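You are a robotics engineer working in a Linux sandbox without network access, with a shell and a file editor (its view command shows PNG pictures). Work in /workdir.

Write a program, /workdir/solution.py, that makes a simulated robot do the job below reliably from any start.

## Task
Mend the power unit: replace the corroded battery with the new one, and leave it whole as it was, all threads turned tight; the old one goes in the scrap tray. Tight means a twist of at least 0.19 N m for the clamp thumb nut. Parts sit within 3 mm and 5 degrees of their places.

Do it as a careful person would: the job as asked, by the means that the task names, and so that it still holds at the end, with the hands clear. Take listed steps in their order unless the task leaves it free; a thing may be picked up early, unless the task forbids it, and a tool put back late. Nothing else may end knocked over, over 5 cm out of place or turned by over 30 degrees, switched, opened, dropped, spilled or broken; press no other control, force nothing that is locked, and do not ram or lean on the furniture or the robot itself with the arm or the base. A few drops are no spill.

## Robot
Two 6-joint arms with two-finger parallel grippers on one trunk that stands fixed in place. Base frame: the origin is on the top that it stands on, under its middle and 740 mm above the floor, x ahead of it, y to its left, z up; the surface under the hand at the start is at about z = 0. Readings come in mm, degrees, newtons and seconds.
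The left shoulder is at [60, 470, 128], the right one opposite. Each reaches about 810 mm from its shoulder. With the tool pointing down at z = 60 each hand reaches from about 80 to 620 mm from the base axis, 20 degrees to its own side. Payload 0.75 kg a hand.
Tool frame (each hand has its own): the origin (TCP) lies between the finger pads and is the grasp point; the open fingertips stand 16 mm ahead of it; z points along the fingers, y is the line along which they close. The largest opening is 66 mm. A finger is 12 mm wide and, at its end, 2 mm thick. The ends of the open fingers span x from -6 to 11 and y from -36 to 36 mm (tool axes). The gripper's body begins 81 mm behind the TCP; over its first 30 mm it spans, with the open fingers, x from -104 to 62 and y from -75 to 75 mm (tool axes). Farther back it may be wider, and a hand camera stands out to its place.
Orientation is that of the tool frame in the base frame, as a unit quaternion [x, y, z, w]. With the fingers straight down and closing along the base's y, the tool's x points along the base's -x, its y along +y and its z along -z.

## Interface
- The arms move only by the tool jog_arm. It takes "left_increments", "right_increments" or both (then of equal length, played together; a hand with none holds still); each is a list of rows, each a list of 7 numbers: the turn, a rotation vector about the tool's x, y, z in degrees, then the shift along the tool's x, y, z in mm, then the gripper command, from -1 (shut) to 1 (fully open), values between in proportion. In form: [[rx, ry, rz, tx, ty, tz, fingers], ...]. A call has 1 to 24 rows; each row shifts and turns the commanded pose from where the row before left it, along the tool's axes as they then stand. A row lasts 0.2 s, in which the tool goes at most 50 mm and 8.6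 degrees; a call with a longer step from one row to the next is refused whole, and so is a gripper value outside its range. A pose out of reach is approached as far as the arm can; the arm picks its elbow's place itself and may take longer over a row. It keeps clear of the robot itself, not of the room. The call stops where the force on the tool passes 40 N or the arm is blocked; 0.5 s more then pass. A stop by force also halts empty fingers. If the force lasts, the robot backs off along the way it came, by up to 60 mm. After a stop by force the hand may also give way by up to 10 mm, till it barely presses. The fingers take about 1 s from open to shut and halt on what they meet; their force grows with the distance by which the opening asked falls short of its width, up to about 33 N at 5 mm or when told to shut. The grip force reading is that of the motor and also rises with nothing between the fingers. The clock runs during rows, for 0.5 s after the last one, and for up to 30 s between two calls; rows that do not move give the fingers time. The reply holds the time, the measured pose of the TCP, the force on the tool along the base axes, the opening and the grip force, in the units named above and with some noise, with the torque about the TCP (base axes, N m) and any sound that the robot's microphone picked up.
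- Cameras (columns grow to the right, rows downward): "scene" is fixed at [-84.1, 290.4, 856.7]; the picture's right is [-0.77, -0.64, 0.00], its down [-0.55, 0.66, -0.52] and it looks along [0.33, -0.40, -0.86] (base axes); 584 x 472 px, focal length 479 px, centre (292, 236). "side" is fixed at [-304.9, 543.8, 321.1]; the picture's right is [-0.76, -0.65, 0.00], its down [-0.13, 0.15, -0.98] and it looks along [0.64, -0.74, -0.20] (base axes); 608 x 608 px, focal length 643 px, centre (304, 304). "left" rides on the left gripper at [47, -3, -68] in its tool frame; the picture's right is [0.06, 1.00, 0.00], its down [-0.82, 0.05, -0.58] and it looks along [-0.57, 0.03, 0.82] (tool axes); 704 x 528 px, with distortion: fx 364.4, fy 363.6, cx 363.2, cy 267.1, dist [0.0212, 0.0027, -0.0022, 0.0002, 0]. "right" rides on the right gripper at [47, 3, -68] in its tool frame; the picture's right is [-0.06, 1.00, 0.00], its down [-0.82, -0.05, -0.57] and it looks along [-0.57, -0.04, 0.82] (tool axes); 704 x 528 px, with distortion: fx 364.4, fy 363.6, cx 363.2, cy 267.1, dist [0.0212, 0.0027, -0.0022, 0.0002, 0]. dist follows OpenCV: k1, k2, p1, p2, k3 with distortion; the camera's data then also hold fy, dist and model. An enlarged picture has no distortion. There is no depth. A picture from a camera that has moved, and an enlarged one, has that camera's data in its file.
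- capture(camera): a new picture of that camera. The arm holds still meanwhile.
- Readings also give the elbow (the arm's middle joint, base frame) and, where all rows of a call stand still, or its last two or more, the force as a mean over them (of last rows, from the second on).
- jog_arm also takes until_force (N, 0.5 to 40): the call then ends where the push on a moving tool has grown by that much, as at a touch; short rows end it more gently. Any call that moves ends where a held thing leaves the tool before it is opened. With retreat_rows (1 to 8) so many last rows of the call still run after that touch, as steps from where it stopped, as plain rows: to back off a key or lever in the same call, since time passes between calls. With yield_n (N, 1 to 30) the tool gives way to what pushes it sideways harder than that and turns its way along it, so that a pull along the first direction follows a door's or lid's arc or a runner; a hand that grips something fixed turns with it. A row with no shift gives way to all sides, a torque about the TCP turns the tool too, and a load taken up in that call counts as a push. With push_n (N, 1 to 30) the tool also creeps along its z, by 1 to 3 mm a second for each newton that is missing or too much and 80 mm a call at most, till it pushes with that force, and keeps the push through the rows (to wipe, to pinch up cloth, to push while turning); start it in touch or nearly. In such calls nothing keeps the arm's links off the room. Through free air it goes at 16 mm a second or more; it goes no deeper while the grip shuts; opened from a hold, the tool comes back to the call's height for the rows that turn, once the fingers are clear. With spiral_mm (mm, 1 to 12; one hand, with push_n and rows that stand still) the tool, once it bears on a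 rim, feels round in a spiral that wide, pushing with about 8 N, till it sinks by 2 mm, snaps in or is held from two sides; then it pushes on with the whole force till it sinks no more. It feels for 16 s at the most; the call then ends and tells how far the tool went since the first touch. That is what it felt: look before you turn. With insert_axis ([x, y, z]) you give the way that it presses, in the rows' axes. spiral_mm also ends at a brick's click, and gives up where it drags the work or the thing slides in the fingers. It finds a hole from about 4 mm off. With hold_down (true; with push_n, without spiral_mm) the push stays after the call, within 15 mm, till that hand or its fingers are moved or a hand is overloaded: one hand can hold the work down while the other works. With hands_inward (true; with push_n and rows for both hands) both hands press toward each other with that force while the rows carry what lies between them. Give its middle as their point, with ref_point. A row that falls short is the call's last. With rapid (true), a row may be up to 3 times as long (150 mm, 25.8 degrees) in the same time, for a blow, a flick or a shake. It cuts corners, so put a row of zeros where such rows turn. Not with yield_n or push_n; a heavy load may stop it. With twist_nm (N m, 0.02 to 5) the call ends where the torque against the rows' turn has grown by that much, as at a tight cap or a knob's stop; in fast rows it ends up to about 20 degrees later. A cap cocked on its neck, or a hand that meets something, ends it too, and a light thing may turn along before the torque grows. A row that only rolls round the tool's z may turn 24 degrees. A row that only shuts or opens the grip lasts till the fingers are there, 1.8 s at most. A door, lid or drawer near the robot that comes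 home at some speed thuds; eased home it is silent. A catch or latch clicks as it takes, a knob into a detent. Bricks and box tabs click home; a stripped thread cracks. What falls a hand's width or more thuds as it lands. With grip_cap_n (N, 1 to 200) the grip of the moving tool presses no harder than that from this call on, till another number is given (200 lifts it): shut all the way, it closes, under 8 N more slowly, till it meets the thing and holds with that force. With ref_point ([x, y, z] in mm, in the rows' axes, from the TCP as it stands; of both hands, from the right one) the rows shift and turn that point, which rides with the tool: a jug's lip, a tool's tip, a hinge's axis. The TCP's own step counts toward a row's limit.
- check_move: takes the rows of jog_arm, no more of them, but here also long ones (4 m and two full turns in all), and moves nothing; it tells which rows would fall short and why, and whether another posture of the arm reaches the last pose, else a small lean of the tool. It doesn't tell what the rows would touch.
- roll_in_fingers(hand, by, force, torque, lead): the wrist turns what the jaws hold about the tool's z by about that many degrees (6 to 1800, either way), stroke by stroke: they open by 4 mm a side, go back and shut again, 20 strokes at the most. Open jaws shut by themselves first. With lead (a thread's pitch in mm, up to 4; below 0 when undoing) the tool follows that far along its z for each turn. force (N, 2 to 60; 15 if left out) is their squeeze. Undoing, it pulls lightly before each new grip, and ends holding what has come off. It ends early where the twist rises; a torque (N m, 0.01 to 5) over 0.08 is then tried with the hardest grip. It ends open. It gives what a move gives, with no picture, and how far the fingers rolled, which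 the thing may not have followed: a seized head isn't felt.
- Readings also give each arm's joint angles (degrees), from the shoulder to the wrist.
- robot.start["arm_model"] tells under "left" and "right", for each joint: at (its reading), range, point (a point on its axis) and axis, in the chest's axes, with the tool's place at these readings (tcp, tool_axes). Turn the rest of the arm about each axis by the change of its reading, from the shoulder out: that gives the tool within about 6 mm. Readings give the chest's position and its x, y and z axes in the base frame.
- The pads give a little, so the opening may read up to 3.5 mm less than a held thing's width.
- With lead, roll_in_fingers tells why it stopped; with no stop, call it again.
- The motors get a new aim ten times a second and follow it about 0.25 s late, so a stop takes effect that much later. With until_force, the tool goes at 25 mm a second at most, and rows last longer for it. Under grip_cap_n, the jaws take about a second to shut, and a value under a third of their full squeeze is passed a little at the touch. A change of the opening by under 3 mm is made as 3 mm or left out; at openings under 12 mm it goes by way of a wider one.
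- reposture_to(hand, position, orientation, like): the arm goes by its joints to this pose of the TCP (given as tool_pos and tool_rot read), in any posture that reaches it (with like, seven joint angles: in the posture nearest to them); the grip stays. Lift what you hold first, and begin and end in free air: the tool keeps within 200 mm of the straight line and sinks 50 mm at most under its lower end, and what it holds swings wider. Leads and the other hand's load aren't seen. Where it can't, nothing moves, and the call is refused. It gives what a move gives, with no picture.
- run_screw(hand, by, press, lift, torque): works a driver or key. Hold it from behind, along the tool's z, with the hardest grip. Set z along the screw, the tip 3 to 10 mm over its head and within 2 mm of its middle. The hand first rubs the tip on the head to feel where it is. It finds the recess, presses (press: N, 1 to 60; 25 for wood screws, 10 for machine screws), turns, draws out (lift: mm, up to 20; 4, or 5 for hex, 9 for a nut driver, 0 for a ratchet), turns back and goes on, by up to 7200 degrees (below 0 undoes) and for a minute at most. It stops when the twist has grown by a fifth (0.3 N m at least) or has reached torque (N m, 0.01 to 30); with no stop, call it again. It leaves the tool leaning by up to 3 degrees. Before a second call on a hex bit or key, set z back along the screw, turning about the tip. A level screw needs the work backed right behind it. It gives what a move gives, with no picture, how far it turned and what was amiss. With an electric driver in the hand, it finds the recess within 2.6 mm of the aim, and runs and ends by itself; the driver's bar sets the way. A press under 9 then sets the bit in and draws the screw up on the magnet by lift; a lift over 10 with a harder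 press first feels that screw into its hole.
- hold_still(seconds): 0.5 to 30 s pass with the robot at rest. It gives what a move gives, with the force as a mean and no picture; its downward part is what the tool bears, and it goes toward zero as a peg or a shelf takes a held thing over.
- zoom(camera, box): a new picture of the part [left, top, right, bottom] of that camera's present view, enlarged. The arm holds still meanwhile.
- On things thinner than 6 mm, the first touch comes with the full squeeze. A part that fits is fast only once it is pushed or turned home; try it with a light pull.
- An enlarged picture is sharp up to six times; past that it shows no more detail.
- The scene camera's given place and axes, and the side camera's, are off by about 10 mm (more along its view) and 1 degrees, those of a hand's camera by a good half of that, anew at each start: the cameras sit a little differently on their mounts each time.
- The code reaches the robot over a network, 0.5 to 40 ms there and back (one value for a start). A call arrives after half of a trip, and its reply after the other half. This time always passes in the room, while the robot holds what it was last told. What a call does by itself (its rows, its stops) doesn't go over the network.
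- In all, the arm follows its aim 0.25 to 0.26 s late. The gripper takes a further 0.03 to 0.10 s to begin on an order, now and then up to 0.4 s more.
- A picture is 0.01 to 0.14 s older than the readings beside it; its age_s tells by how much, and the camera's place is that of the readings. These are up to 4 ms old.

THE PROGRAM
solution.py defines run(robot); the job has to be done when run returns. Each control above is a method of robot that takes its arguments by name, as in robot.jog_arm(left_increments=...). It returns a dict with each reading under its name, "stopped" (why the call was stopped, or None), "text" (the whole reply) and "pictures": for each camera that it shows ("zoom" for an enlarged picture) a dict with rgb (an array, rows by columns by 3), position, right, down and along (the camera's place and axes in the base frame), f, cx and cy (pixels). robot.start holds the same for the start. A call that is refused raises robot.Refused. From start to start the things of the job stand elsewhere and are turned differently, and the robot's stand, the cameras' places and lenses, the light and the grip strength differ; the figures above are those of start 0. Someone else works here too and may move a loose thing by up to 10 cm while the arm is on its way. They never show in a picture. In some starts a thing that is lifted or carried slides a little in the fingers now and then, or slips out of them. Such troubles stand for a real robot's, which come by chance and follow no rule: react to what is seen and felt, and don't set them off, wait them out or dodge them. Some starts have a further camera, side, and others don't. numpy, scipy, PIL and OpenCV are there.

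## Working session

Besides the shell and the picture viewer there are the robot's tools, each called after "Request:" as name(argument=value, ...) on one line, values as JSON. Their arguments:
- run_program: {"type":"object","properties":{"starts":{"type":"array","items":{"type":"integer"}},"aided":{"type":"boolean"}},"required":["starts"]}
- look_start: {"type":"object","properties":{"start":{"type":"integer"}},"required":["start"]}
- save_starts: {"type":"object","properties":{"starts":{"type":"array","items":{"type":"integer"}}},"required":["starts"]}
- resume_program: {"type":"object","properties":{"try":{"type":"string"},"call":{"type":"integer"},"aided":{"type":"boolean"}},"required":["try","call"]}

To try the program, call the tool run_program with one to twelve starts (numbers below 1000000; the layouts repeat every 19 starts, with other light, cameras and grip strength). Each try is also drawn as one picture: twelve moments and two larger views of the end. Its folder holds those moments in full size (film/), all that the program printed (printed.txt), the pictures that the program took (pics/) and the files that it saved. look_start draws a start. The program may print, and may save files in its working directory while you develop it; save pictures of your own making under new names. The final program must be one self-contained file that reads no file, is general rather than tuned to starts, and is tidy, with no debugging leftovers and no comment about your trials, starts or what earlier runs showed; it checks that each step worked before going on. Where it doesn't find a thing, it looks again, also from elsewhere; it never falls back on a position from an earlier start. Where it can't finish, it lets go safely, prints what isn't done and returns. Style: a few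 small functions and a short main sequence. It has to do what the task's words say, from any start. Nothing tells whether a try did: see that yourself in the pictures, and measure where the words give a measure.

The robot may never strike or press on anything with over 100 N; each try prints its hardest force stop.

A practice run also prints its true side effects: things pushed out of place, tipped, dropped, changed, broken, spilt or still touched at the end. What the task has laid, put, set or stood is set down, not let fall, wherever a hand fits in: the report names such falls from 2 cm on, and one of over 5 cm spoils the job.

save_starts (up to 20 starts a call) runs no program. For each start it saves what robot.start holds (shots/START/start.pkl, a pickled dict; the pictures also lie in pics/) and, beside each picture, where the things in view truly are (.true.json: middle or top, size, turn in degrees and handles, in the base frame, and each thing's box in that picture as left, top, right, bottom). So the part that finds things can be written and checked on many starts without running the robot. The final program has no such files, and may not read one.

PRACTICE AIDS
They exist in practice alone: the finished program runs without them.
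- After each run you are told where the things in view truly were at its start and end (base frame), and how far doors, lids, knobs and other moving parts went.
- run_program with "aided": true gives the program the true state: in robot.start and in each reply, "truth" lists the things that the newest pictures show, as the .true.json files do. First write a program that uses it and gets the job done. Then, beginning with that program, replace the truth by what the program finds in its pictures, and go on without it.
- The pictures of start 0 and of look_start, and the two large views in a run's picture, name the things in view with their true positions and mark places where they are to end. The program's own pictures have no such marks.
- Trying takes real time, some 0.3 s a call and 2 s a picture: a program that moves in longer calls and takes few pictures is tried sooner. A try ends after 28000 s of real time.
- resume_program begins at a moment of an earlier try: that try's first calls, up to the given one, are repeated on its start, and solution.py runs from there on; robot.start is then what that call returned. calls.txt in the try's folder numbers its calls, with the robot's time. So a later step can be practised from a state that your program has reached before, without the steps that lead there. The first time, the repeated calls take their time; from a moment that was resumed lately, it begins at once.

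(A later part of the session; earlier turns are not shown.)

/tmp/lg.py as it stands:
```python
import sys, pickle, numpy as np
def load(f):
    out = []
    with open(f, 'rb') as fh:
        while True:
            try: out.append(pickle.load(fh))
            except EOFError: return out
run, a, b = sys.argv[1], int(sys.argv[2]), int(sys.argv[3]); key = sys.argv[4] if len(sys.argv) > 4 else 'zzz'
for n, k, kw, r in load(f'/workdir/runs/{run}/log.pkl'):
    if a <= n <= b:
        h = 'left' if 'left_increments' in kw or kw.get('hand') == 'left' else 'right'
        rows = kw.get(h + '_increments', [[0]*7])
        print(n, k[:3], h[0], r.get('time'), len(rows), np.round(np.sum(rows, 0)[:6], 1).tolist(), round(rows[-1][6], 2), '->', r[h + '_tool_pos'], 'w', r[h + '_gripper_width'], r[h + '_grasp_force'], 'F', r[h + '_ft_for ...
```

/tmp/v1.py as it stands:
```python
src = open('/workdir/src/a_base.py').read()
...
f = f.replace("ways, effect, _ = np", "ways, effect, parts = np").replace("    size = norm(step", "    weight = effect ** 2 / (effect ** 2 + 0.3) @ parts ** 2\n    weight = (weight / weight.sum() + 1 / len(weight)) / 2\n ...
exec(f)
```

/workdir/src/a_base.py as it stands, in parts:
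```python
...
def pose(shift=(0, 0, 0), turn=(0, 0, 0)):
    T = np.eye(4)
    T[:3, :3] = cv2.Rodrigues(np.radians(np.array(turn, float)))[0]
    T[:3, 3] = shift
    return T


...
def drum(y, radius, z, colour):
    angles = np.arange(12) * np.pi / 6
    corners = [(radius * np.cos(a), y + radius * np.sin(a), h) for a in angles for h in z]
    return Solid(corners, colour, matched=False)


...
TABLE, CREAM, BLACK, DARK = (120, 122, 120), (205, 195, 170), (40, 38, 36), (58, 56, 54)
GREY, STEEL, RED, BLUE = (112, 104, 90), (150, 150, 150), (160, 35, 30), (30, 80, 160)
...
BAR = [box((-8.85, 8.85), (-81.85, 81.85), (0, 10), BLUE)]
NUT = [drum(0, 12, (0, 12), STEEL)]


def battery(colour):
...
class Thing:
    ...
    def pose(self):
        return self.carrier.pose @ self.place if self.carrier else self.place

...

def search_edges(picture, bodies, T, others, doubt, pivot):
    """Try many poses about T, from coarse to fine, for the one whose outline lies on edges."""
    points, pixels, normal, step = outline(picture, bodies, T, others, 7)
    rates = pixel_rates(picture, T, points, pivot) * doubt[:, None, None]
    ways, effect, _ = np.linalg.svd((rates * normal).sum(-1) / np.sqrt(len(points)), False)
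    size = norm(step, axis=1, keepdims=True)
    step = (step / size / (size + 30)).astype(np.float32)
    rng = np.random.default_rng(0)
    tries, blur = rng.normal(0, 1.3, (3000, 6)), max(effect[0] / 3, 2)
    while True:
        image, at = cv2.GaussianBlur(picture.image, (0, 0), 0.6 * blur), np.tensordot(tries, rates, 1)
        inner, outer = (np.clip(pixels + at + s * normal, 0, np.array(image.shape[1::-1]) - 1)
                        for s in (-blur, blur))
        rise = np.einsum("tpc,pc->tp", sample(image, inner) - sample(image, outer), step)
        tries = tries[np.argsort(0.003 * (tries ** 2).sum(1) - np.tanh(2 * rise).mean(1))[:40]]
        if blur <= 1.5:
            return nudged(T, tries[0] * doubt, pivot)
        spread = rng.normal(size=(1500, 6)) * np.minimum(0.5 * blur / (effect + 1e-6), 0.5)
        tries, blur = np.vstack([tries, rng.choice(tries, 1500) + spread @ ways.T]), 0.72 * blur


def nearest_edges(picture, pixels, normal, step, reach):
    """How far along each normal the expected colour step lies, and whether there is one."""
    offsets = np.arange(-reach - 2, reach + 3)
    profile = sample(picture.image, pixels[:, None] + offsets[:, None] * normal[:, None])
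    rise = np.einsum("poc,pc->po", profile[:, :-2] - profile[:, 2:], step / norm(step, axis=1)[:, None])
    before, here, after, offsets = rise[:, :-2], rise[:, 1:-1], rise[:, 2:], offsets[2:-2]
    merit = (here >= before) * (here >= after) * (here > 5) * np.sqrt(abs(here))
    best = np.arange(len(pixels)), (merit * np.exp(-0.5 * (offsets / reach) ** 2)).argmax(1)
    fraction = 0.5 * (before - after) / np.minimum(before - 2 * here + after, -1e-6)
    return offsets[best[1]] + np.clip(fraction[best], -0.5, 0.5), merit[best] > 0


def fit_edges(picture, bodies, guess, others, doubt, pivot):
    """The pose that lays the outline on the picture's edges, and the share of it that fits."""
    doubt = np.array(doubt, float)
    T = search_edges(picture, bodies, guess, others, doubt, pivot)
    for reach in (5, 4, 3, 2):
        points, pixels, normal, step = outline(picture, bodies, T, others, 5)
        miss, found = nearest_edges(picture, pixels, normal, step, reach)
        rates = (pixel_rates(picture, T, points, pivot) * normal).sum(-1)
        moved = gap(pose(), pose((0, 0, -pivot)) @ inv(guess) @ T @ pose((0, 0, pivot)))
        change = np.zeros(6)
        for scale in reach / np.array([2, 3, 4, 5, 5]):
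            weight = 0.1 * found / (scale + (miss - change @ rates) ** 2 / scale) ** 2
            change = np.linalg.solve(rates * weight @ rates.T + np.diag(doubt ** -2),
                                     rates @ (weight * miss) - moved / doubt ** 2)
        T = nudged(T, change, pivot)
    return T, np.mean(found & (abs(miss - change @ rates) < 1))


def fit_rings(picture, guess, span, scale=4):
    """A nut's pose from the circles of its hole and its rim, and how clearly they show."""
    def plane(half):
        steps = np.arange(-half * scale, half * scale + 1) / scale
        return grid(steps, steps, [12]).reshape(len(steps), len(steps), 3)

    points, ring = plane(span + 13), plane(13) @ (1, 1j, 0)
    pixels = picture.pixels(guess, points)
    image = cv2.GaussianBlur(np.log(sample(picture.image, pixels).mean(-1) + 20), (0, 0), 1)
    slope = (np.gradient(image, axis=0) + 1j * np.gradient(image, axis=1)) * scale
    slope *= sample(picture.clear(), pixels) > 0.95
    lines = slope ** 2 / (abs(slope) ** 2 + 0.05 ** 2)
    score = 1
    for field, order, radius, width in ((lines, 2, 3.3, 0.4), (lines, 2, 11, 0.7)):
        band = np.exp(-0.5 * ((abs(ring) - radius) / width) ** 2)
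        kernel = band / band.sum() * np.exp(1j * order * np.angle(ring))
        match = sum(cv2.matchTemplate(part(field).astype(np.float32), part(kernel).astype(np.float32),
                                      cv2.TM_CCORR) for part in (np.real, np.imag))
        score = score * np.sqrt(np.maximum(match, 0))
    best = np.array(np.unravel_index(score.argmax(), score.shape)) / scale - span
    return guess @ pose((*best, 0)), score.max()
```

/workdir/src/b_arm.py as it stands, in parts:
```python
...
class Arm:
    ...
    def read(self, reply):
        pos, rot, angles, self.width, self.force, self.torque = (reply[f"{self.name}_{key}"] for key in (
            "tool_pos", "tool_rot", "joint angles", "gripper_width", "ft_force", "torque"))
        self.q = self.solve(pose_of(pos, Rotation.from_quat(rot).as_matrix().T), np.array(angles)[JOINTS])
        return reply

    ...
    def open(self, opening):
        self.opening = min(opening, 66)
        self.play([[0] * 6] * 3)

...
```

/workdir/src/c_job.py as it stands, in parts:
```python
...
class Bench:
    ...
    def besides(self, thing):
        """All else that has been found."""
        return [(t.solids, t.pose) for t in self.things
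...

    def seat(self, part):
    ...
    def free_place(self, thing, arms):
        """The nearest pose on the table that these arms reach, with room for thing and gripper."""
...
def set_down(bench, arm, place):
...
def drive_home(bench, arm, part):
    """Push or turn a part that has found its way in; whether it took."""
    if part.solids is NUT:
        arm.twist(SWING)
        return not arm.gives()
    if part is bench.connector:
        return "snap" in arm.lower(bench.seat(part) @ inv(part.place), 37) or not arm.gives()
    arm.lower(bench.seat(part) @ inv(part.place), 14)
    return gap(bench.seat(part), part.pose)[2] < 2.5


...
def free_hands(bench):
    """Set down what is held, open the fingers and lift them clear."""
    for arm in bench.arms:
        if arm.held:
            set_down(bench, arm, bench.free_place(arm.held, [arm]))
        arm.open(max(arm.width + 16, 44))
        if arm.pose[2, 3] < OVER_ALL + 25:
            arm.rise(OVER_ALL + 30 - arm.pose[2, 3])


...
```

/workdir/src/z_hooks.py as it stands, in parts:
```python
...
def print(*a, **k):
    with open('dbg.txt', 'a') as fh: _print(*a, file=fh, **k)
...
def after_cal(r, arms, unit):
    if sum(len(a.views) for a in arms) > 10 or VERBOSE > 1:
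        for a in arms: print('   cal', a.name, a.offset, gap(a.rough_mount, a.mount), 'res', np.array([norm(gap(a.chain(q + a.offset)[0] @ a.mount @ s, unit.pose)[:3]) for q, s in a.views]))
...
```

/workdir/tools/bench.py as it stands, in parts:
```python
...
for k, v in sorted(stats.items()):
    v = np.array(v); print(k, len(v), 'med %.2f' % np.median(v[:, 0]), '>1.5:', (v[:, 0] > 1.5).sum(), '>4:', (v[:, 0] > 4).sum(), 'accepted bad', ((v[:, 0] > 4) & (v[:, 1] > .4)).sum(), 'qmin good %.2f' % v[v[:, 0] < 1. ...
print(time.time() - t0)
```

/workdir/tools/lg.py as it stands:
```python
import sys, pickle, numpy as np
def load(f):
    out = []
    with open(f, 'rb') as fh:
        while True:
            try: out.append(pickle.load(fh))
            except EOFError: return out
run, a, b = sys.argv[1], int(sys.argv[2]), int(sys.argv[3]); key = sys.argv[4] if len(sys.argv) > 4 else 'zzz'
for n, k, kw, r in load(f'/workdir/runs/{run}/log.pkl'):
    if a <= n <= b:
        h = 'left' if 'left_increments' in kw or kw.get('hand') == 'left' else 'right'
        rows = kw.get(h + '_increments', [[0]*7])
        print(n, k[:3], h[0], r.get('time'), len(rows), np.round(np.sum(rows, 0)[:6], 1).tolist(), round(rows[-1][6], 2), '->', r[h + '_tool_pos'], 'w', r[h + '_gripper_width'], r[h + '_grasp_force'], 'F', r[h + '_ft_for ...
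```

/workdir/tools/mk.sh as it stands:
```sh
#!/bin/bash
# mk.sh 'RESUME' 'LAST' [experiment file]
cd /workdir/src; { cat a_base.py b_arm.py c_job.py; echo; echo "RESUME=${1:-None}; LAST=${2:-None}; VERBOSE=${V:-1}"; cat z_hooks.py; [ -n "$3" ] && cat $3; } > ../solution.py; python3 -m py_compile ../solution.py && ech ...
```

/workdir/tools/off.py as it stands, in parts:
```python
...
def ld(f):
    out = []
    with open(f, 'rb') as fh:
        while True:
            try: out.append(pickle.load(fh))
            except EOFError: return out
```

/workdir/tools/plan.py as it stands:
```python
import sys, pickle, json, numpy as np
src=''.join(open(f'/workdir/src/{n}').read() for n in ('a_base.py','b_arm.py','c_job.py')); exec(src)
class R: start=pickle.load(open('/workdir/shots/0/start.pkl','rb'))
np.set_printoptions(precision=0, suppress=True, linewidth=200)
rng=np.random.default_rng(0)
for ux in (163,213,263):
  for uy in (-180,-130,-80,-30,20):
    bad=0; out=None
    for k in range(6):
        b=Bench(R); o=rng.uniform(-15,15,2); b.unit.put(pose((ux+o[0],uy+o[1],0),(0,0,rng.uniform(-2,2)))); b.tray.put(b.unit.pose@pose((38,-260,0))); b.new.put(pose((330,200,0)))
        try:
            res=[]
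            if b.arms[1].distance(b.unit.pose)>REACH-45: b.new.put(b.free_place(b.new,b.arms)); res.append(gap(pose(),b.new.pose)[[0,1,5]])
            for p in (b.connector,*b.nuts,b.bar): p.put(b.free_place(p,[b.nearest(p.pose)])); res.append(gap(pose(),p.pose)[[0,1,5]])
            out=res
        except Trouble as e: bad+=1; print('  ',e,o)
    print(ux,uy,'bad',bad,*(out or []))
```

View /tmp/a.png

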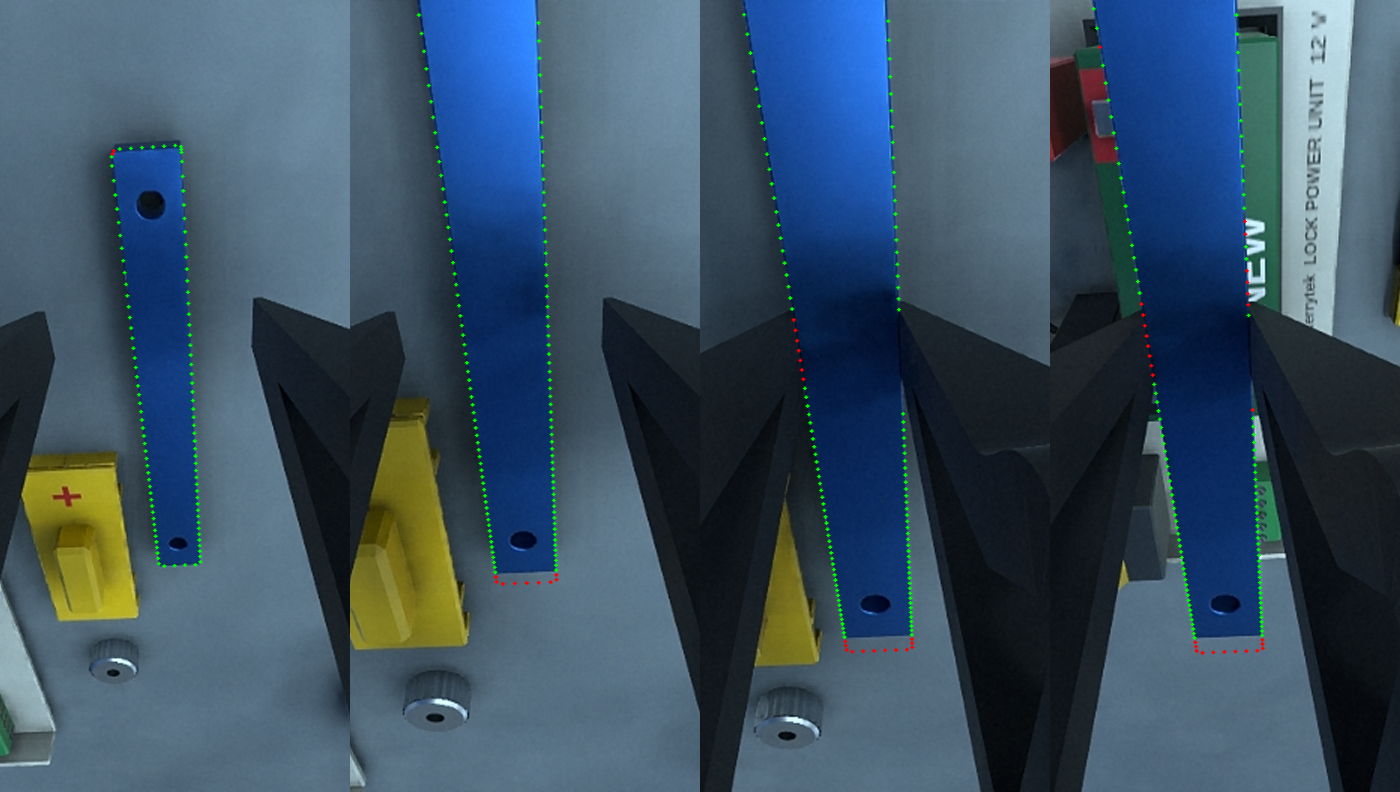

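```bash
cd /workdir; cat > /tmp/v2.py <<'E'
src = open('/workdir/src/a_base.py').read()
f = src[src.index('def fit_edges'):src.index('def fit_rings')]
f = f.replace("0.1 * found / (scale + (miss - change @ rates) ** 2 / scale) ** 2", "0.6 * found / (1 + ((miss - change @ rates) / scale) ** 2) ** 2")
exec(f)
E
cat /tmp/v1.py /tmp/v2.py > /tmp/v3.py
export OMP_NUM_THREADS=1 OPENBLAS_NUM_THREADS=1; python3 tools/bench.py /tmp/v2.py > /tmp/b0.txt & python3 tools/bench.py /tmp/v3.py > /tmp/b1.txt; wait; paste /tmp/b0.txt /tmp/b1.txt | sed "s/accepted bad/ab/g; s/qmin good/q/g; s/[(),']//g"
```

```text
clamp hand 20 med 1.73 >1.5: 15 >4: 4 ab 4 q 0.85	clamp hand 20 med 1.64 >1.5: 15 >4: 1 ab 1 q 0.85
clamp just 10 med 2.09 >1.5: 8 >4: 3 ab 3 q 0.97	clamp just 10 med 1.93 >1.5: 8 >4: 0 ab 0 q 0.97
clamp near 6 med 0.24 >1.5: 0 >4: 0 ab 0 q 0.58	clamp near 6 med 0.32 >1.5: 1 >4: 0 ab 0 q 0.57
conne hand 26 med 1.65 >1.5: 14 >4: 0 ab 0 q 0.62	conne hand 26 med 1.92 >1.5: 15 >4: 0 ab 0 q 0.53
conne just 14 med 0.19 >1.5: 2 >4: 1 ab 1 q 0.73	conne just 14 med 0.12 >1.5: 2 >4: 1 ab 1 q 0.72
conne near 6 med 0.14 >1.5: 0 >4: 0 ab 0 q 0.93	conne near 6 med 0.14 >1.5: 0 >4: 0 ab 0 q 0.93
new b hand 22 med 0.35 >1.5: 5 >4: 3 ab 3 q 0.54	new b hand 22 med 0.84 >1.5: 5 >4: 2 ab 2 q 0.48
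new b just 14 med 0.29 >1.5: 1 >4: 1 ab 1 q 0.56	new b just 14 med 0.31 >1.5: 0 >4: 0 ab 0 q 0.53
new b near 16 med 1.00 >1.5: 4 >4: 1 ab 0 q 0.55	new b near 16 med 0.76 >1.5: 5 >4: 1 ab 0 q 0.56
old b hand 12 med 2.72 >1.5: 7 >4: 5 ab 3 q 0.45	old b hand 12 med 2.68 >1.5: 7 >4: 5 ab 2 q 0.45
old b near 6 med 0.41 >1.5: 0 >4: 0 ab 0 q 0.78	old b near 6 med 0.41 >1.5: 0 >4: 0 ab 0 q 0.78
power just 126 med 0.03 >1.5: 14 >4: 4 ab 4 q 0.63	power just 126 med 0.03 >1.5: 15 >4: 4 ab 4 q 0.63
power near 126 med 0.04 >1.5: 22 >4: 19 ab 19 q 0.61	power near 126 med 0.04 >1.5: 23 >4: 15 ab 15 q 0.61
scrap near 18 med 0.07 >1.5: 0 >4: 0 ab 0 q 0.76	scrap near 18 med 0.07 >1.5: 0 >4: 0 ab 0 q 0.76
129.5592336654663	130.25710034370422
```

```bash
cd /workdir; python3 - <<'E'
p='/workdir/src/a_base.py'; s=open(p).read()
s=s.replace("0.1 * found / (scale + (miss - change @ rates) ** 2 / scale) ** 2", "0.6 * found / (1 + ((miss - change @ rates) / scale) ** 2) ** 2")
s=s.replace("ways, effect, _ = np", "ways, effect, parts = np").replace("    size = norm(step", "    weight = effect ** 2 / (effect ** 2 + 0.3) @ parts ** 2     # favours the few points that fix a way\n    weight = (weight / weight.sum() + 1 / len(weight)) / 2\n    size = norm(step").replace("np.tanh(2 * rise).mean(1)", "np.tanh(2 * rise) @ weight")
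open(p,'w').write(s)
E
cat > /tmp/v4.py <<'E'
src = open('/workdir/src/a_base.py').read()
f = src[src.index('def fit_edges'):src.index('def fit_rings')]
f = f.replace("return T, np.mean(found & (abs(miss - change @ rates) < 1))", "fits = found & (abs(miss - change @ rates) < 1.5)\n    return T, min(np.average(fits, weights=abs(r)) for r in rates[:2])")
exec(f)
E
cat > /tmp/v5.py <<'E'
exec(open('/tmp/v4.py').read())
f = src[src.index('def search_edges'):src.index('def nearest_edges')]
f = f.replace("0.003 *", "0.0015 *").replace("1e-6), 0.5)", "1e-6), 1)").replace("[:40]]", "[:60]]")
exec(f)
E
sed -i "s/'accepted bad', ((v\[:, 0\] > 4) & (v\[:, 1\] > .4)).sum(), 'qmin good %.2f' % v\[v\[:, 0\] < 1.5, 1\].min(initial=1)/'bad q', np.sort(v[v[:, 0] > 4, 1] * 100).astype(int), 'good', np.sort(v[v[:, 0] < 2.5, 1] * 100)[:4].astype(int)/" tools/bench.py
export OMP_NUM_THREADS=1 OPENBLAS_NUM_THREADS=1; python3 tools/bench.py /tmp/v4.py > /tmp/b0.txt & python3 tools/bench.py /tmp/v5.py > /tmp/b1.txt; wait; cat /tmp/b0.txt /tmp/b1.txt | sed "s/[(),']//g"
```

```text
clamp hand 20 med 1.64 >1.5: 15 >4: 1 bad q [0] good [66 88 89 89]
clamp just 10 med 1.93 >1.5: 8 >4: 0 bad q [] good [ 0 92 92 99]
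clamp near 6 med 0.32 >1.5: 1 >4: 0 bad q [] good [59 74 85 94]
conne hand 26 med 1.92 >1.5: 15 >4: 0 bad q [] good [12 17 34 41]
conne just 14 med 0.12 >1.5: 2 >4: 1 bad q [27] good [76 78 78 79]
conne near 6 med 0.14 >1.5: 0 >4: 0 bad q [] good [82 95 95 97]
new b hand 22 med 0.84 >1.5: 5 >4: 2 bad q [ 3 18] good [15 34 44 47]
new b just 14 med 0.31 >1.5: 0 >4: 0 bad q [] good [40 42 42 44]
new b near 16 med 0.76 >1.5: 5 >4: 1 bad q [9] good [47 49 53 53]
old b hand 12 med 2.68 >1.5: 7 >4: 5 bad q [15 15 22 28 31] good [32 34 37 56]
old b near 6 med 0.41 >1.5: 0 >4: 0 bad q [] good [77 80 89 90]
power just 126 med 0.03 >1.5: 15 >4: 4 bad q [ 9 74 81 93] good [23 34 47 48]
power near 126 med 0.04 >1.5: 23 >4: 15 bad q [ 9 14 16 16 17 17 18 22 26 37 38 38 55 62 76] good [ 7 16 33 54]
scrap near 18 med 0.07 >1.5: 0 >4: 0 bad q [] good [67 67 70 70]
136.08551025390625
clamp hand 20 med 1.64 >1.5: 15 >4: 1 bad q [0] good [66 88 88 89]
clamp just 10 med 1.93 >1.5: 8 >4: 0 bad q [] good [ 0 92 92 99]
clamp near 6 med 0.23 >1.5: 0 >4: 0 bad q [] good [59 75 92 93]
conne hand 26 med 1.70 >1.5: 14 >4: 0 bad q [] good [17 41 47 60]
conne just 14 med 0.30 >1.5: 2 >4: 1 bad q [27] good [75 78 79 80]
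conne near 6 med 0.15 >1.5: 0 >4: 0 bad q [] good [91 95 95 97]
new b hand 22 med 0.79 >1.5: 4 >4: 2 bad q [ 8 18] good [31 46 50 51]
new b just 14 med 0.33 >1.5: 0 >4: 0 bad q [] good [13 33 43 56]
new b near 16 med 0.69 >1.5: 4 >4: 1 bad q [10] good [45 47 54 57]
old b hand 12 med 0.87 >1.5: 5 >4: 3 bad q [12 14 26] good [15 26 34 34]
old b near 6 med 0.40 >1.5: 0 >4: 0 bad q [] good [77 80 89 89]
power just 126 med 0.03 >1.5: 11 >4: 4 bad q [ 9 74 81 93] good [14 24 28 36]
power near 126 med 0.04 >1.5: 23 >4: 16 bad q [ 1 14 16 16 16 17 18 21 23 24 24 25 37 38 62 76] good [20 55 57 58]
scrap near 18 med 0.08 >1.5: 1 >4: 0 bad q [] good [52 67 67 70]
137.71153712272644
```

```bash
cd /workdir; python3 - <<'E'
p='/workdir/src/a_base.py'; s=open(p).read()
s=s.replace("0.003 *", "0.0015 *").replace("1e-6), 0.5)", "1e-6), 1)").replace("[:40]]", "[:60]]")
s=s.replace("NUT = [drum(0, 12, (0, 12), STEEL)]\n","NUT = [drum(0, 12, (0, 12), STEEL)]\nARM_BASE = [drum(0, 112, (0, 90), DARK)]\n")
open(p,'w').write(s)
p='/workdir/src/c_job.py'; s=open(p).read()
s=s.replace('''        """All else that has been found."""
        return [(t.solids, t.pose) for t in self.things
                if thing not in (t, t.carrier) and t.place is not None]
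''','''        """All else that is known to stand on the table."""
        return [(ARM_BASE, pose(arm.shoulder * (1, 1, 0))) for arm in self.arms] + [
            (t.solids, t.pose) for t in self.things if thing not in (t, t.carrier) and t.place is not None]
''')
s=s.replace('''        if arm.held:
            set_down(bench, arm, bench.free_place(arm.held, [arm]))
''','''        if part := arm.held:
            set_down(bench, arm, bench.free_place(part, [arm]))
            part.lost = True
''')
open(p,'w').write(s)
E
python3 tools/plan.py; sed -n '/== CONN/,$p' runs/060_start12/dbg.txt | sed 's/  */ /g' | cut -c1-150 | head -20; python3 tools/lg.py 060_start12 1022 1034 'conn' | cut -c1-200 | cut -d'>' -f2
```

```text
   there is no room for the clamp bar [-15.   9.]
163 -180 bad 1 [190.  60.   0.] [  60. -170.    0.] [  60. -240.    0.] [130.  70.  90.] [ 80. 100.   0.]
   there is no room for the clamp bar [-6. -2.]
   there is no room for the clamp bar [-11.   5.]
   there is no room for the clamp bar [ 3. -3.]
   there is no room for the clamp bar [14.  6.]
   there is no room for the clamp bar [ 6. -3.]
   there is no room for the clamp bar [7. 1.]
163 -130 bad 6
   there is no room for the new battery [-0. 12.]
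   there is no room for the new battery [-4.  2.]
   there is no room for the new battery [-12.  10.]
   there is no room for the new battery [-8. 11.]
163 -80 bad 4 [90. 90.  0.] [  90. -120.    0.] [ 130. -220.    0.] [  80. -190.    0.] [  60. -260.   90.]
   there is no room for the clamp bar [-9. 13.]
   there is no room for the clamp bar [-12.   4.]
163 -30 bad 2 [  80. -130.    1.] [ 100. -200.    1.] [ 90. 120.  91.] [ 260. -430.   91.]
163 20 bad 0 [ 90. 130.   1.] [ 130. -120.    1.] [170. 200.   1.] [210. 240.  91.]
213 -180 bad 0 [250.  40.   2.] [ 130. -180.    2.] [ 120. -250.    2.] [120. -90.   2.] [  70. -180.    2.]
213 -130 bad 0 [160.  70.  89.] [ 130. -140.   -1.] [ 160. -270.   -1.] [  80. -130.   89.] [  70. -210.   89.]
213 -80 bad 0 [130.  70.  -1.] [130. -70.  -1.] [ 160. -200.   -1.] [ 120. -140.   -1.] [  70. -130.   -1.]
213 -30 bad 0 [ 110. -100.   -0.] [ 150. -170.   -0.] [120.  90.  90.] [  70. -170.   -0.]
213 20 bad 0 [140.  40.   1.] [ 180. -100.    1.] [140. 120.   1.] [ 90. 120.   1.]
263 -180 bad 0 [260.  40.   1.] [ 180. -190.    1.] [ 220. -330.    1.] [190. -70.  91.] [ 140. -260.    1.]
263 -130 bad 0 [200.  60.  90.] [ 180. -140.   -0.] [ 220. -270.   -0.] [180. -50.  -0.] [ 140. -210.   -0.]
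263 -80 bad 0 [170.  60.   1.] [170. -80.   1.] [ 210. -210.    1.] [120. -90.  91.] [ 120. -150.   91.]
263 -30 bad 0 [180.  60.  -1.] [180. -50.  -1.] [ 210. -160.   -1.] [270. 160.  -1.] [ 140. -120.   -1.]
263 20 bad 0 [160.  20.  -2.] [ 200. -110.   -2.] [180. 140.  88.] [120.  90.  -2.]
== CONN call 985 t 1524.5 cpu 47
 L110 #991 connector q0.98 d [ 0.4 2. -0.1 -0.5 -0.1 -0.1] at [ 82.2 -127. -0.1 -0.5 -0.1 -0.8] [ 80 -126 13]y-90t0
 L111 #997 connector q0.96 d [-0.3 -0.5 0.8 -0.1 0.1 0.1] at [ 81.9 -127.6 0.7 -0.6 -0. -0.7] [ 80 -126 13]y-90t0
 hold right 12.7 [ 0. 0.4 28.9]
 L112 #1004 connector q0.74 d [-0.3 -0.8 -0. 0.5 0.2 -0.3] at [ 81.8 -127.9 16.4 -0. 0.2 -1.1] [ 80 -127 29]y-91t0
 L113 #1008 connector q0.74 d [ 0. -0.5 0.2 0.3 -0. -0. ] at [194. -31.8 92.6 0.2 0.4 -0.3] [191 -29 105]y-90t0
 L114 #1008 power uni q0.99 d [-0.2 1.4 -0.5 0.2 -0.3 -0.1] at [165.6 -31.8 -0.2 0.2 -0. -0.7] [191 -1 39]y-90t0
 L115 #1013 power uni q0.78 d [ 0.1 -0. 0.1 -0.1 0. 0. ] at [165.6 -31.8 -0.2 0.1 -0. -0.6] [191 -1 39]y-90t0
 settle right 7 [ 0.7 0.5 0.6 0.1 -0.1 -0.1] [ 0.1 0.2 -0.1 -0. 0.2 0.2] [0.2 1. 0.4 0.2 0.1 0.3]
 dip 9 True [ 0.9 -0.1 6.3 0.1 -0. -0.1] [192 -29 78]y-90t0
 #1034 jog_arm ['stopped in row 1 (right hand): the force on the tool passed its limit at 42 N (the readings are from after the stop); the commanded p
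 !! #1034 stopped in row 1 (right hand): the force on the tool passed its limit at 42 N (the readings are from after the stop); the commanded pose is 
 lower [ 0.5 -2.1 4.1 0.8 -0.6 -0.2] F [1.0, -3.2, -0.9]
Trouble: stopped in row 1 (right hand): the force on the tool passed its limit at 42 N (the readings are from after the stop); the commanded pose is n
 place connector [-95.6 -98.2 0. ] 0.1 s
 L116 #1038 connector q0.75 d [ 0.1 -0.6 0.3 -0.9 -0.3 -0.1] at [ 73.2 -129.2 35.4 -1. -0. -1.1] [ 71 -127 48]y-91t1
 lower [ 1. 0.2 1.4 0. -0.2 0. ] F [1.0, -0.9, 7.4]
 let go connector [-123.1 -97.5 -57.4 -0.1 -0.1 0. ]
 L117 #1052 connector q0.98 d [-0.2 1.9 -0. -0.5 0.1 0.1] at [ 70.9 -127.8 -0. -0.5 0.1 -0.5] [ 69 -127 13]y-90t0
 L118 #1057 connector q0.96 d [ 0.3 -0.6 0.6 0. -0. 0.1] at [ 71.2 -128.5 0.6 -0.5 0.1 -0.4] [ 69 -127 13]y-90t0
 [189.3, -29.1, 94.9] w 12.7 33.0 F [0.8, -0.7, 6.2] T -0.01  [([192.0, -29.0, 77.0], 0)]
 [189.5, -29.9, 94.0] w 12.7 32.8 F [0.1, -2.6, 12.5] T -0.01  [([192.0, -30.0, 76.0], 0)]
 [189.5, -30.1, 93.6] w 12.7 33.2 F [0.4, -1.3, 14.9] T -0.03  [([192.0, -30.0, 76.0], 1)]
 [189.5, -30.2, 93.3] w 12.7 33.0 F [-0.6, -4.8, 16.4] T -0.02  [([192.0, -30.0, 76.0], 1)]
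 [189.5, -30.2, 93.3] w 12.7 33.2 F [-0.8, -4.7, 18.5] T -0.03  [([192.0, -30.0, 76.0], 1)]
 [189.5, -30.2, 93.2] w 12.7 32.9 F [0.0, -7.2, 20.7] T -0.02  [([192.0, -30.0, 76.0], 1)]
 [189.5, -30.2, 93.2] w 12.7 33.0 F [-1.4, -7.3, 22.5] T -0.03  [([192.0, -30.0, 76.0], 1)]
 [189.4, -30.2, 93.2] w 12.7 32.8 F [-2.1, -7.7, 24.9] T -0.05  [([192.0, -30.0, 76.0], 1)]
 [189.4, -30.2, 93.1] w 12.7 32.7 F [-2.9, -9.9, 26.8] T -0.03  [([192.0, -30.0, 76.0], 1)]
 [189.4, -30.3, 93.1] w 12.7 32.6 F [-2.7, -12.8, 30.2] T -0.01  [([192.0, -30.0, 76.0], 1)]
 [189.4, -30.3, 93.1] w 12.7 33.7 F [-4.2, -14.3, 33.3] T 0.05  [([192.0, -30.0, 76.0], 1)]
 [189.4, -30.3, 93.0] w 12.7 33.4 F [-4.1, -15.9, 34.5] T 0.02  [([192.0, -30.0, 76.0], 1)]
 [189.1, -30.9, 93.0] w 12.7 32.8 F [1.0, -3.2, -0.9] T -0.04 stopped in row 1 (right hand): the force on the tool passed  [([192.0, -31.0, 7
```

```bash
cd /workdir; cat > tools/snap.py <<'E'
exec(open('/workdir/tools/off.py').read())
import re
for d in sorted(sum([glob.glob(f'/workdir/runs/{p}*') for p in sys.argv[1:]], [])):
    txt = open(d + '/dbg.txt').read(); log = {n: (kw, r) for n, k, kw, r in ld(d + '/log.pkl')}
    for n in map(int, re.findall(r'#(\d+) jog_arm.*snap', txt)):
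        h = 'left' if 'left_increments' in log[n][0] else 'right'
        print(d[-9:], h[0], ' '.join('%.1f/%.0f/%.0f' % (log[m][1][h + '_tool_pos'][2] - log[n][1][h + '_tool_pos'][2], log[m][1][h + '_ft_force'][2], norm(log[m][1][h + '_ft_force'][:2])) for m in range(n - 12, n + 1) if m in log))
E
python3 tools/snap.py 060 059; tail -8 runs/060_start12/dbg.txt | cut -c1-150
```

```text
59_start7 r 9.4/-2/2 9.4/-0/1 9.9/-2/2 9.5/0/1 9.2/0/3 9.2/-2/0 3.2/2/1 2.5/5/1 2.0/9/1 1.0/15/3 0.8/18/4 0.6/20/6 0.0/23/7
59_start7 r 11.2/-1/6 11.3/-0/1 11.4/-0/1 11.7/-1/3 10.8/-1/4 10.8/-1/0 1.8/0/1 0.8/14/2 0.7/18/3 0.6/20/4 0.0/23/5
60_start1 r 10.5/0/4 12.4/-2/2 10.7/-0/5 10.7/0/3 10.7/-2/1 4.3/5/3 4.2/5/1 2.5/3/0 1.4/6/1 1.3/11/0 0.9/15/2 0.9/18/2 0.0/21/4
0_start10 r 37.1/-2/4 31.0/3/1 12.2/1/0 12.1/-0/2 11.3/-1/4 11.7/0/1 1.9/2/4 1.2/12/1 1.0/16/3 1.0/19/5 0.0/20/6
0_start12 r 10.4/-1/4 14.8/-2/4 13.9/1/3 13.4/1/3 11.8/1/3 11.8/-0/1 4.0/6/2 1.6/3/2 1.1/11/3 0.8/15/1 0.7/17/1 0.6/19/2 0.0/19/4
0_start15 r 12.9/-2/4 10.9/1/0 10.7/-1/2 10.8/-1/2 10.8/-1/1 3.8/3/2 2.8/1/1 1.6/1/1 1.2/9/1 1.1/15/2 1.2/19/3 1.1/21/5 0.0/22/5
0_start16 l 11.4/10/1 11.4/13/2 11.2/16/1 11.1/16/2 11.0/18/2 10.9/18/4 10.6/20/4 10.4/22/5 10.2/24/5 9.6/25/6 8.6/24/3 8.2/23/5 0.0/20/1
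60_start3 r 12.5/-2/2 12.0/1/4 11.8/-0/0 11.5/-0/2 11.4/-1/2 10.6/-1/2 10.6/0/1 2.6/0/2 1.4/1/1 1.1/9/1 0.9/14/1 0.8/17/2 0.0/16/4
   dip 9 False [ 0.3  0.3  3.7 -0.1 -0.   0.1] [191 -30  76]y-90t1
    #1084 jog_arm  ['heard: snap']
   lower [ 0.9 -0.5 -0.3  0.3 -0.1  0. ] F [0.8, -4.3, 19.0]
   let go connector [ 0.9 -0.4 -0.3  0.3 -0.1  0. ]
  L123 #1088 power uni q0.95 d [ 0.2  0.2 -0.   0.   0.  -0. ] at [165.6 -31.8  -0.2   0.2  -0.2  -0.7] [191  -1  39]y-90t0
  L124 #1088 connector q0.85 d [-0.2  0.2  0.2 -0.1  0.  -0.1] at [194.6 -32.6  58.9   0.4  -0.2  -0.8] [192 -31  72]y-90t0
== rest call 1088 t 1651.5 cpu 50
== end call 1090
```

```bash
cd /workdir; sed -i 's/inv(part.place), 37) or not/inv(part.place), 32) or not/' src/c_job.py; python3 - <<'E'
p='/workdir/src/z_hooks.py'; s=open(p).read()
s=s.replace("if sum(len(a.views) for a in arms) > 10 or","if sum(len(a.views) for a in arms) > 9 or")
open(p,'w').write(s)
E
tools/mk.sh None None
```

```text
built
```

Request:
run_program(starts=[21,23,26,27,30,31,35,36], aided=true)

```text
start 21: the program ran to its end; ended at 1327 s after 863 calls; force stops 0; side effects: none; picture: runs/062_start21/film.png
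truly, at the start (base frame, mm): new battery middle [262.0, 190.0, 28.0], turned 36.0 degrees; battery clamp bar middle [213.0, -80.0, 64.0], turned -90.0 degrees; clamp thumb nut middle [213.0, -12.0, 75.0], turned -90.0 degrees; clamp thumb nut middle [213.0, -148.0, 75.0], turned -90.0 degrees; battery connector middle [242.0, -80.0, 72.0], turned -90.0 degrees; corroded battery middle [213.0, -80.0, 35.0], turned -90.0 degrees; scrap tray top [251.0, -340.0, 4.0], turned -90.0 degrees; lock power unit middle [241.0, -50.0, 39.0], turned -90.0 degrees; leaflet middle [567.0, 17.0, 133.0], turned -85.0 degrees; scrap tray middle [251.0, -340.0, 15.0], turned -90.0 degrees
truly, at the end (base frame, mm): new battery middle [212.0, -80.0, 34.0], turned -91.0 degrees; battery clamp bar middle [211.0, -82.0, 64.0], turned -90.0 degrees; clamp thumb nut middle [212.0, -13.0, 75.0], turned 5.0 degrees; clamp thumb nut middle [211.0, -149.0, 75.0], turned 0.0 degrees; battery connector middle [241.0, -81.0, 72.0], turned -90.0 degrees; corroded battery middle [252.0, -339.0, 32.0], turned 90.0 degrees; scrap tray top [251.0, -340.0, 4.0], turned -90.0 degrees; scrap tray middle [251.0, -340.0, 15.0], turned -90.0 degrees; terminal block middle [586.0, 530.0, 8.0], turned -83.0 degrees; product box middle [646.0, -570.0, 30.0], turned -93.0 degrees

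start 23: the program ran to its end; ended at 1176 s after 761 calls; force stops 0; side effects: none; picture: runs/062_start23/film.png
truly, at the start (base frame, mm): new battery middle [397.0, 210.0, 28.0], turned -33.0 degrees; battery clamp bar middle [263.0, -30.0, 64.0], turned -90.0 degrees; clamp thumb nut middle [263.0, 38.0, 75.0], turned -90.0 degrees; clamp thumb nut middle [263.0, -98.0, 75.0], turned -90.0 degrees; battery connector middle [292.0, -30.0, 72.0], turned -90.0 degrees; corroded battery middle [263.0, -30.0, 35.0], turned -90.0 degrees; scrap tray top [301.0, -290.0, 4.0], turned -90.0 degrees; lock power unit middle [291.0, 0.0, 39.0], turned -90.0 degrees; scrap tray middle [301.0, -290.0, 15.0], turned -90.0 degrees; leaflet middle [597.0, -112.0, 133.0], turned -94.0 degrees
truly, at the end (base frame, mm): new battery middle [263.0, -30.0, 34.0], turned -90.0 degrees; battery clamp bar middle [263.0, -30.0, 64.0], turned -90.0 degrees; clamp thumb nut middle [263.0, 38.0, 75.0], turned -60.0 degrees; clamp thumb nut middle [263.0, -98.0, 75.0], turned -18.0 degrees; battery connector middle [292.0, -30.0, 72.0], turned -90.0 degrees; corroded battery middle [300.0, -287.0, 32.0], turned -89.0 degrees; scrap tray top [301.0, -290.0, 4.0], turned -90.0 degrees; scrap tray middle [301.0, -290.0, 15.0], turned -90.0 degrees

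start 26: the program ran to its end; ended at 1064 s after 713 calls; force stops 0; side effects: none; picture: runs/062_start26/film.png
truly, at the start (base frame, mm): new battery middle [249.0, 99.0, 28.0], turned 137.0 degrees; battery clamp bar middle [213.0, -180.0, 64.0], turned -90.0 degrees; clamp thumb nut middle [213.0, -112.0, 75.0], turned -90.0 degrees; clamp thumb nut middle [213.0, -248.0, 75.0], turned -90.0 degrees; battery connector middle [242.0, -180.0, 72.0], turned -90.0 degrees; corroded battery middle [213.0, -180.0, 35.0], turned -90.0 degrees; scrap tray top [251.0, -440.0, 4.0], turned -90.0 degrees; terminal block middle [586.0, 430.0, 8.0], turned -83.0 degrees; sealed screw tub middle [646.0, 330.0, 32.0], turned -86.0 degrees; scrap tray middle [251.0, -440.0, 15.0], turned -90.0 degrees; leaflet middle [524.0, -151.0, 133.0], turned -94.0 degrees; lock power unit middle [241.0, -150.0, 39.0], turned -90.0 degrees
truly, at the end (base frame, mm): new battery middle [213.0, -180.0, 34.0], turned -90.0 degrees; battery clamp bar middle [213.0, -180.0, 64.0], turned -90.0 degrees; clamp thumb nut middle [212.0, -113.0, 75.0], turned 6.0 degrees; clamp thumb nut middle [212.0, -249.0, 75.0], turned 18.0 degrees; battery connector middle [241.0, -181.0, 72.0], turned -90.0 degrees; corroded battery middle [252.0, -438.0, 32.0], turned -89.0 degrees; scrap tray top [251.0, -440.0, 4.0], turned -90.0 degrees; scrap tray middle [251.0, -440.0, 15.0], turned -90.0 degrees; lock power unit middle [240.0, -151.0, 39.0], turned -90.0 degrees; leaflet middle [524.0, -151.0, 133.0], turned -94.0 degrees

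start 27: the program ran to its end; ended at 1238 s after 802 calls; force stops 0; side effects: none; picture: runs/062_start27/film.png
truly, at the start (base frame, mm): new battery middle [317.0, 179.0, 28.0], turned 3.0 degrees; battery clamp bar middle [263.0, -30.0, 64.0], turned -90.0 degrees; clamp thumb nut middle [263.0, 38.0, 75.0], turned -90.0 degrees; clamp thumb nut middle [263.0, -98.0, 75.0], turned -90.0 degrees; battery connector middle [292.0, -30.0, 72.0], turned -90.0 degrees; corroded battery middle [263.0, -30.0, 35.0], turned -90.0 degrees; scrap tray top [301.0, -290.0, 4.0], turned -90.0 degrees; lock power unit middle [291.0, 0.0, 39.0], turned -90.0 degrees; scrap tray middle [301.0, -290.0, 15.0], turned -90.0 degrees; leaflet middle [529.0, -107.0, 133.0], turned -76.0 degrees
truly, at the end (base frame, mm): new battery middle [263.0, -31.0, 34.0], turned -90.0 degrees; battery clamp bar middle [264.0, -30.0, 64.0], turned -90.0 degrees; clamp thumb nut middle [263.0, 38.0, 75.0], turned 27.0 degrees; clamp thumb nut middle [263.0, -98.0, 75.0], turned 7.0 degrees; battery connector middle [292.0, -30.0, 72.0], turned -90.0 degrees; corroded battery middle [301.0, -289.0, 32.0], turned -90.0 degrees; scrap tray top [301.0, -290.0, 4.0], turned -90.0 degrees; scrap tray middle [301.0, -290.0, 15.0], turned -90.0 degrees

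start 30: the program ran to its end; ended at 1150 s after 771 calls; force stops 0; side effects: none; picture: runs/062_start30/film.png
truly, at the start (base frame, mm): new battery middle [166.0, 110.0, 28.0], turned -77.0 degrees; battery clamp bar middle [213.0, -180.0, 64.0], turned -90.0 degrees; clamp thumb nut middle [213.0, -112.0, 75.0], turned -90.0 degrees; clamp thumb nut middle [213.0, -248.0, 75.0], turned -90.0 degrees; battery connector middle [242.0, -180.0, 72.0], turned -90.0 degrees; corroded battery middle [213.0, -180.0, 35.0], turned -90.0 degrees; scrap tray top [251.0, -440.0, 4.0], turned -90.0 degrees; terminal block middle [586.0, 430.0, 8.0], turned -83.0 degrees; scrap tray middle [251.0, -440.0, 15.0], turned -90.0 degrees; sealed screw tub middle [646.0, 330.0, 32.0], turned -86.0 degrees; leaflet middle [497.0, -245.0, 133.0], turned -99.0 degrees
truly, at the end (base frame, mm): new battery middle [211.0, -180.0, 34.0], turned -90.0 degrees; battery clamp bar middle [212.0, -180.0, 64.0], turned -90.0 degrees; clamp thumb nut middle [212.0, -113.0, 75.0], turned 38.0 degrees; clamp thumb nut middle [211.0, -249.0, 75.0], turned 28.0 degrees; battery connector middle [241.0, -181.0, 72.0], turned -90.0 degrees; corroded battery middle [251.0, -440.0, 32.0], turned -90.0 degrees; scrap tray top [251.0, -440.0, 4.0], turned -90.0 degrees; scrap tray middle [251.0, -440.0, 15.0], turned -90.0 degrees; leaflet middle [497.0, -245.0, 133.0], turned -99.0 degrees; terminal block middle [586.0, 430.0, 8.0], turned -83.0 degrees; lock power unit middle [240.0, -151.0, 39.0], turned -90.0 degrees

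start 31: the program ran to its end; ended at 1265 s after 819 calls; force stops 0; side effects: none; picture: runs/062_start31/film.png
truly, at the start (base frame, mm): new battery middle [122.0, 203.0, 28.0], turned -137.0 degrees; battery clamp bar middle [163.0, -30.0, 64.0], turned -90.0 degrees; clamp thumb nut middle [163.0, 38.0, 75.0], turned -90.0 degrees; clamp thumb nut middle [163.0, -98.0, 75.0], turned -90.0 degrees; battery connector middle [192.0, -30.0, 72.0], turned -90.0 degrees; corroded battery middle [163.0, -30.0, 35.0], turned -90.0 degrees; scrap tray top [201.0, -290.0, 4.0], turned -90.0 degrees; leaflet middle [473.0, 38.0, 133.0], turned -77.0 degrees; lock power unit middle [191.0, 0.0, 39.0], turned -90.0 degrees; scrap tray middle [201.0, -290.0, 15.0], turned -90.0 degrees; product box middle [596.0, -520.0, 30.0], turned -93.0 degrees
truly, at the end (base frame, mm): new battery middle [163.0, -31.0, 34.0], turned -90.0 degrees; battery clamp bar middle [163.0, -30.0, 64.0], turned -90.0 degrees; clamp thumb nut middle [163.0, 38.0, 75.0], turned 45.0 degrees; clamp thumb nut middle [163.0, -98.0, 75.0], turned 15.0 degrees; battery connector middle [192.0, -30.0, 72.0], turned -90.0 degrees; corroded battery middle [200.0, -290.0, 32.0], turned -90.0 degrees; scrap tray top [201.0, -290.0, 4.0], turned -90.0 degrees; scrap tray middle [201.0, -290.0, 15.0], turned -90.0 degrees; product box middle [596.0, -520.0, 30.0], turned -93.0 degrees

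start 35: the program ran to its end; ended at 1488 s after 977 calls; force stops 0; side effects: none; picture: runs/062_start35/film.png
truly, at the start (base frame, mm): new battery middle [389.0, 221.0, 28.0], turned -83.0 degrees; battery clamp bar middle [213.0, 20.0, 64.0], turned -90.0 degrees; clamp thumb nut middle [213.0, 88.0, 75.0], turned -90.0 degrees; clamp thumb nut middle [213.0, -48.0, 75.0], turned -90.0 degrees; battery connector middle [242.0, 20.0, 72.0], turned -90.0 degrees; corroded battery middle [213.0, 20.0, 35.0], turned -90.0 degrees; scrap tray top [251.0, -240.0, 4.0], turned -90.0 degrees; lock power unit middle [241.0, 50.0, 39.0], turned -90.0 degrees; leaflet middle [522.0, -68.0, 133.0], turned -84.0 degrees; scrap tray middle [251.0, -240.0, 15.0], turned -90.0 degrees
truly, at the end (base frame, mm): new battery middle [211.0, 20.0, 34.0], turned -90.0 degrees; battery clamp bar middle [211.0, 20.0, 64.0], turned -91.0 degrees; clamp thumb nut middle [212.0, 89.0, 75.0], turned -61.0 degrees; clamp thumb nut middle [210.0, -47.0, 75.0], turned 0.0 degrees; battery connector middle [123.0, 90.0, 13.0], turned -91.0 degrees; corroded battery middle [250.0, -238.0, 32.0], turned -90.0 degrees; scrap tray top [251.0, -240.0, 4.0], turned -90.0 degrees; lock power unit middle [239.0, 50.0, 39.0], turned -91.0 degrees; scrap tray middle [251.0, -240.0, 15.0], turned -90.0 degrees; leaflet middle [522.0, -68.0, 133.0], turned -84.0 degrees; product box middle [646.0, -470.0, 30.0], turned -93.0 degrees
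NOT DONE CONN 962

start 36: the program ran to its end; ended at 1189 s after 768 calls; force stops 0; side effects: none; picture: runs/062_start36/film.png
truly, at the start (base frame, mm): new battery middle [419.0, 191.0, 28.0], turned 157.0 degrees; battery clamp bar middle [263.0, -30.0, 64.0], turned -90.0 degrees; clamp thumb nut middle [263.0, 38.0, 75.0], turned -90.0 degrees; clamp thumb nut middle [263.0, -98.0, 75.0], turned -90.0 degrees; battery connector middle [292.0, -30.0, 72.0], turned -90.0 degrees; corroded battery middle [263.0, -30.0, 35.0], turned -90.0 degrees; scrap tray top [301.0, -290.0, 4.0], turned -90.0 degrees; lock power unit middle [291.0, 0.0, 39.0], turned -90.0 degrees; scrap tray middle [301.0, -290.0, 15.0], turned -90.0 degrees; leaflet middle [576.0, -97.0, 133.0], turned -90.0 degrees
truly, at the end (base frame, mm): new battery middle [263.0, -30.0, 34.0], turned -90.0 degrees; battery clamp bar middle [263.0, -31.0, 64.0], turned -90.0 degrees; clamp thumb nut middle [263.0, 38.0, 75.0], turned 28.0 degrees; clamp thumb nut middle [262.0, -98.0, 75.0], turned -86.0 degrees; battery connector middle [292.0, -30.0, 72.0], turned -90.0 degrees; corroded battery middle [305.0, -290.0, 32.0], turned -91.0 degrees; scrap tray top [301.0, -290.0, 4.0], turned -90.0 degrees; scrap tray middle [301.0, -290.0, 15.0], turned -90.0 degrees
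```

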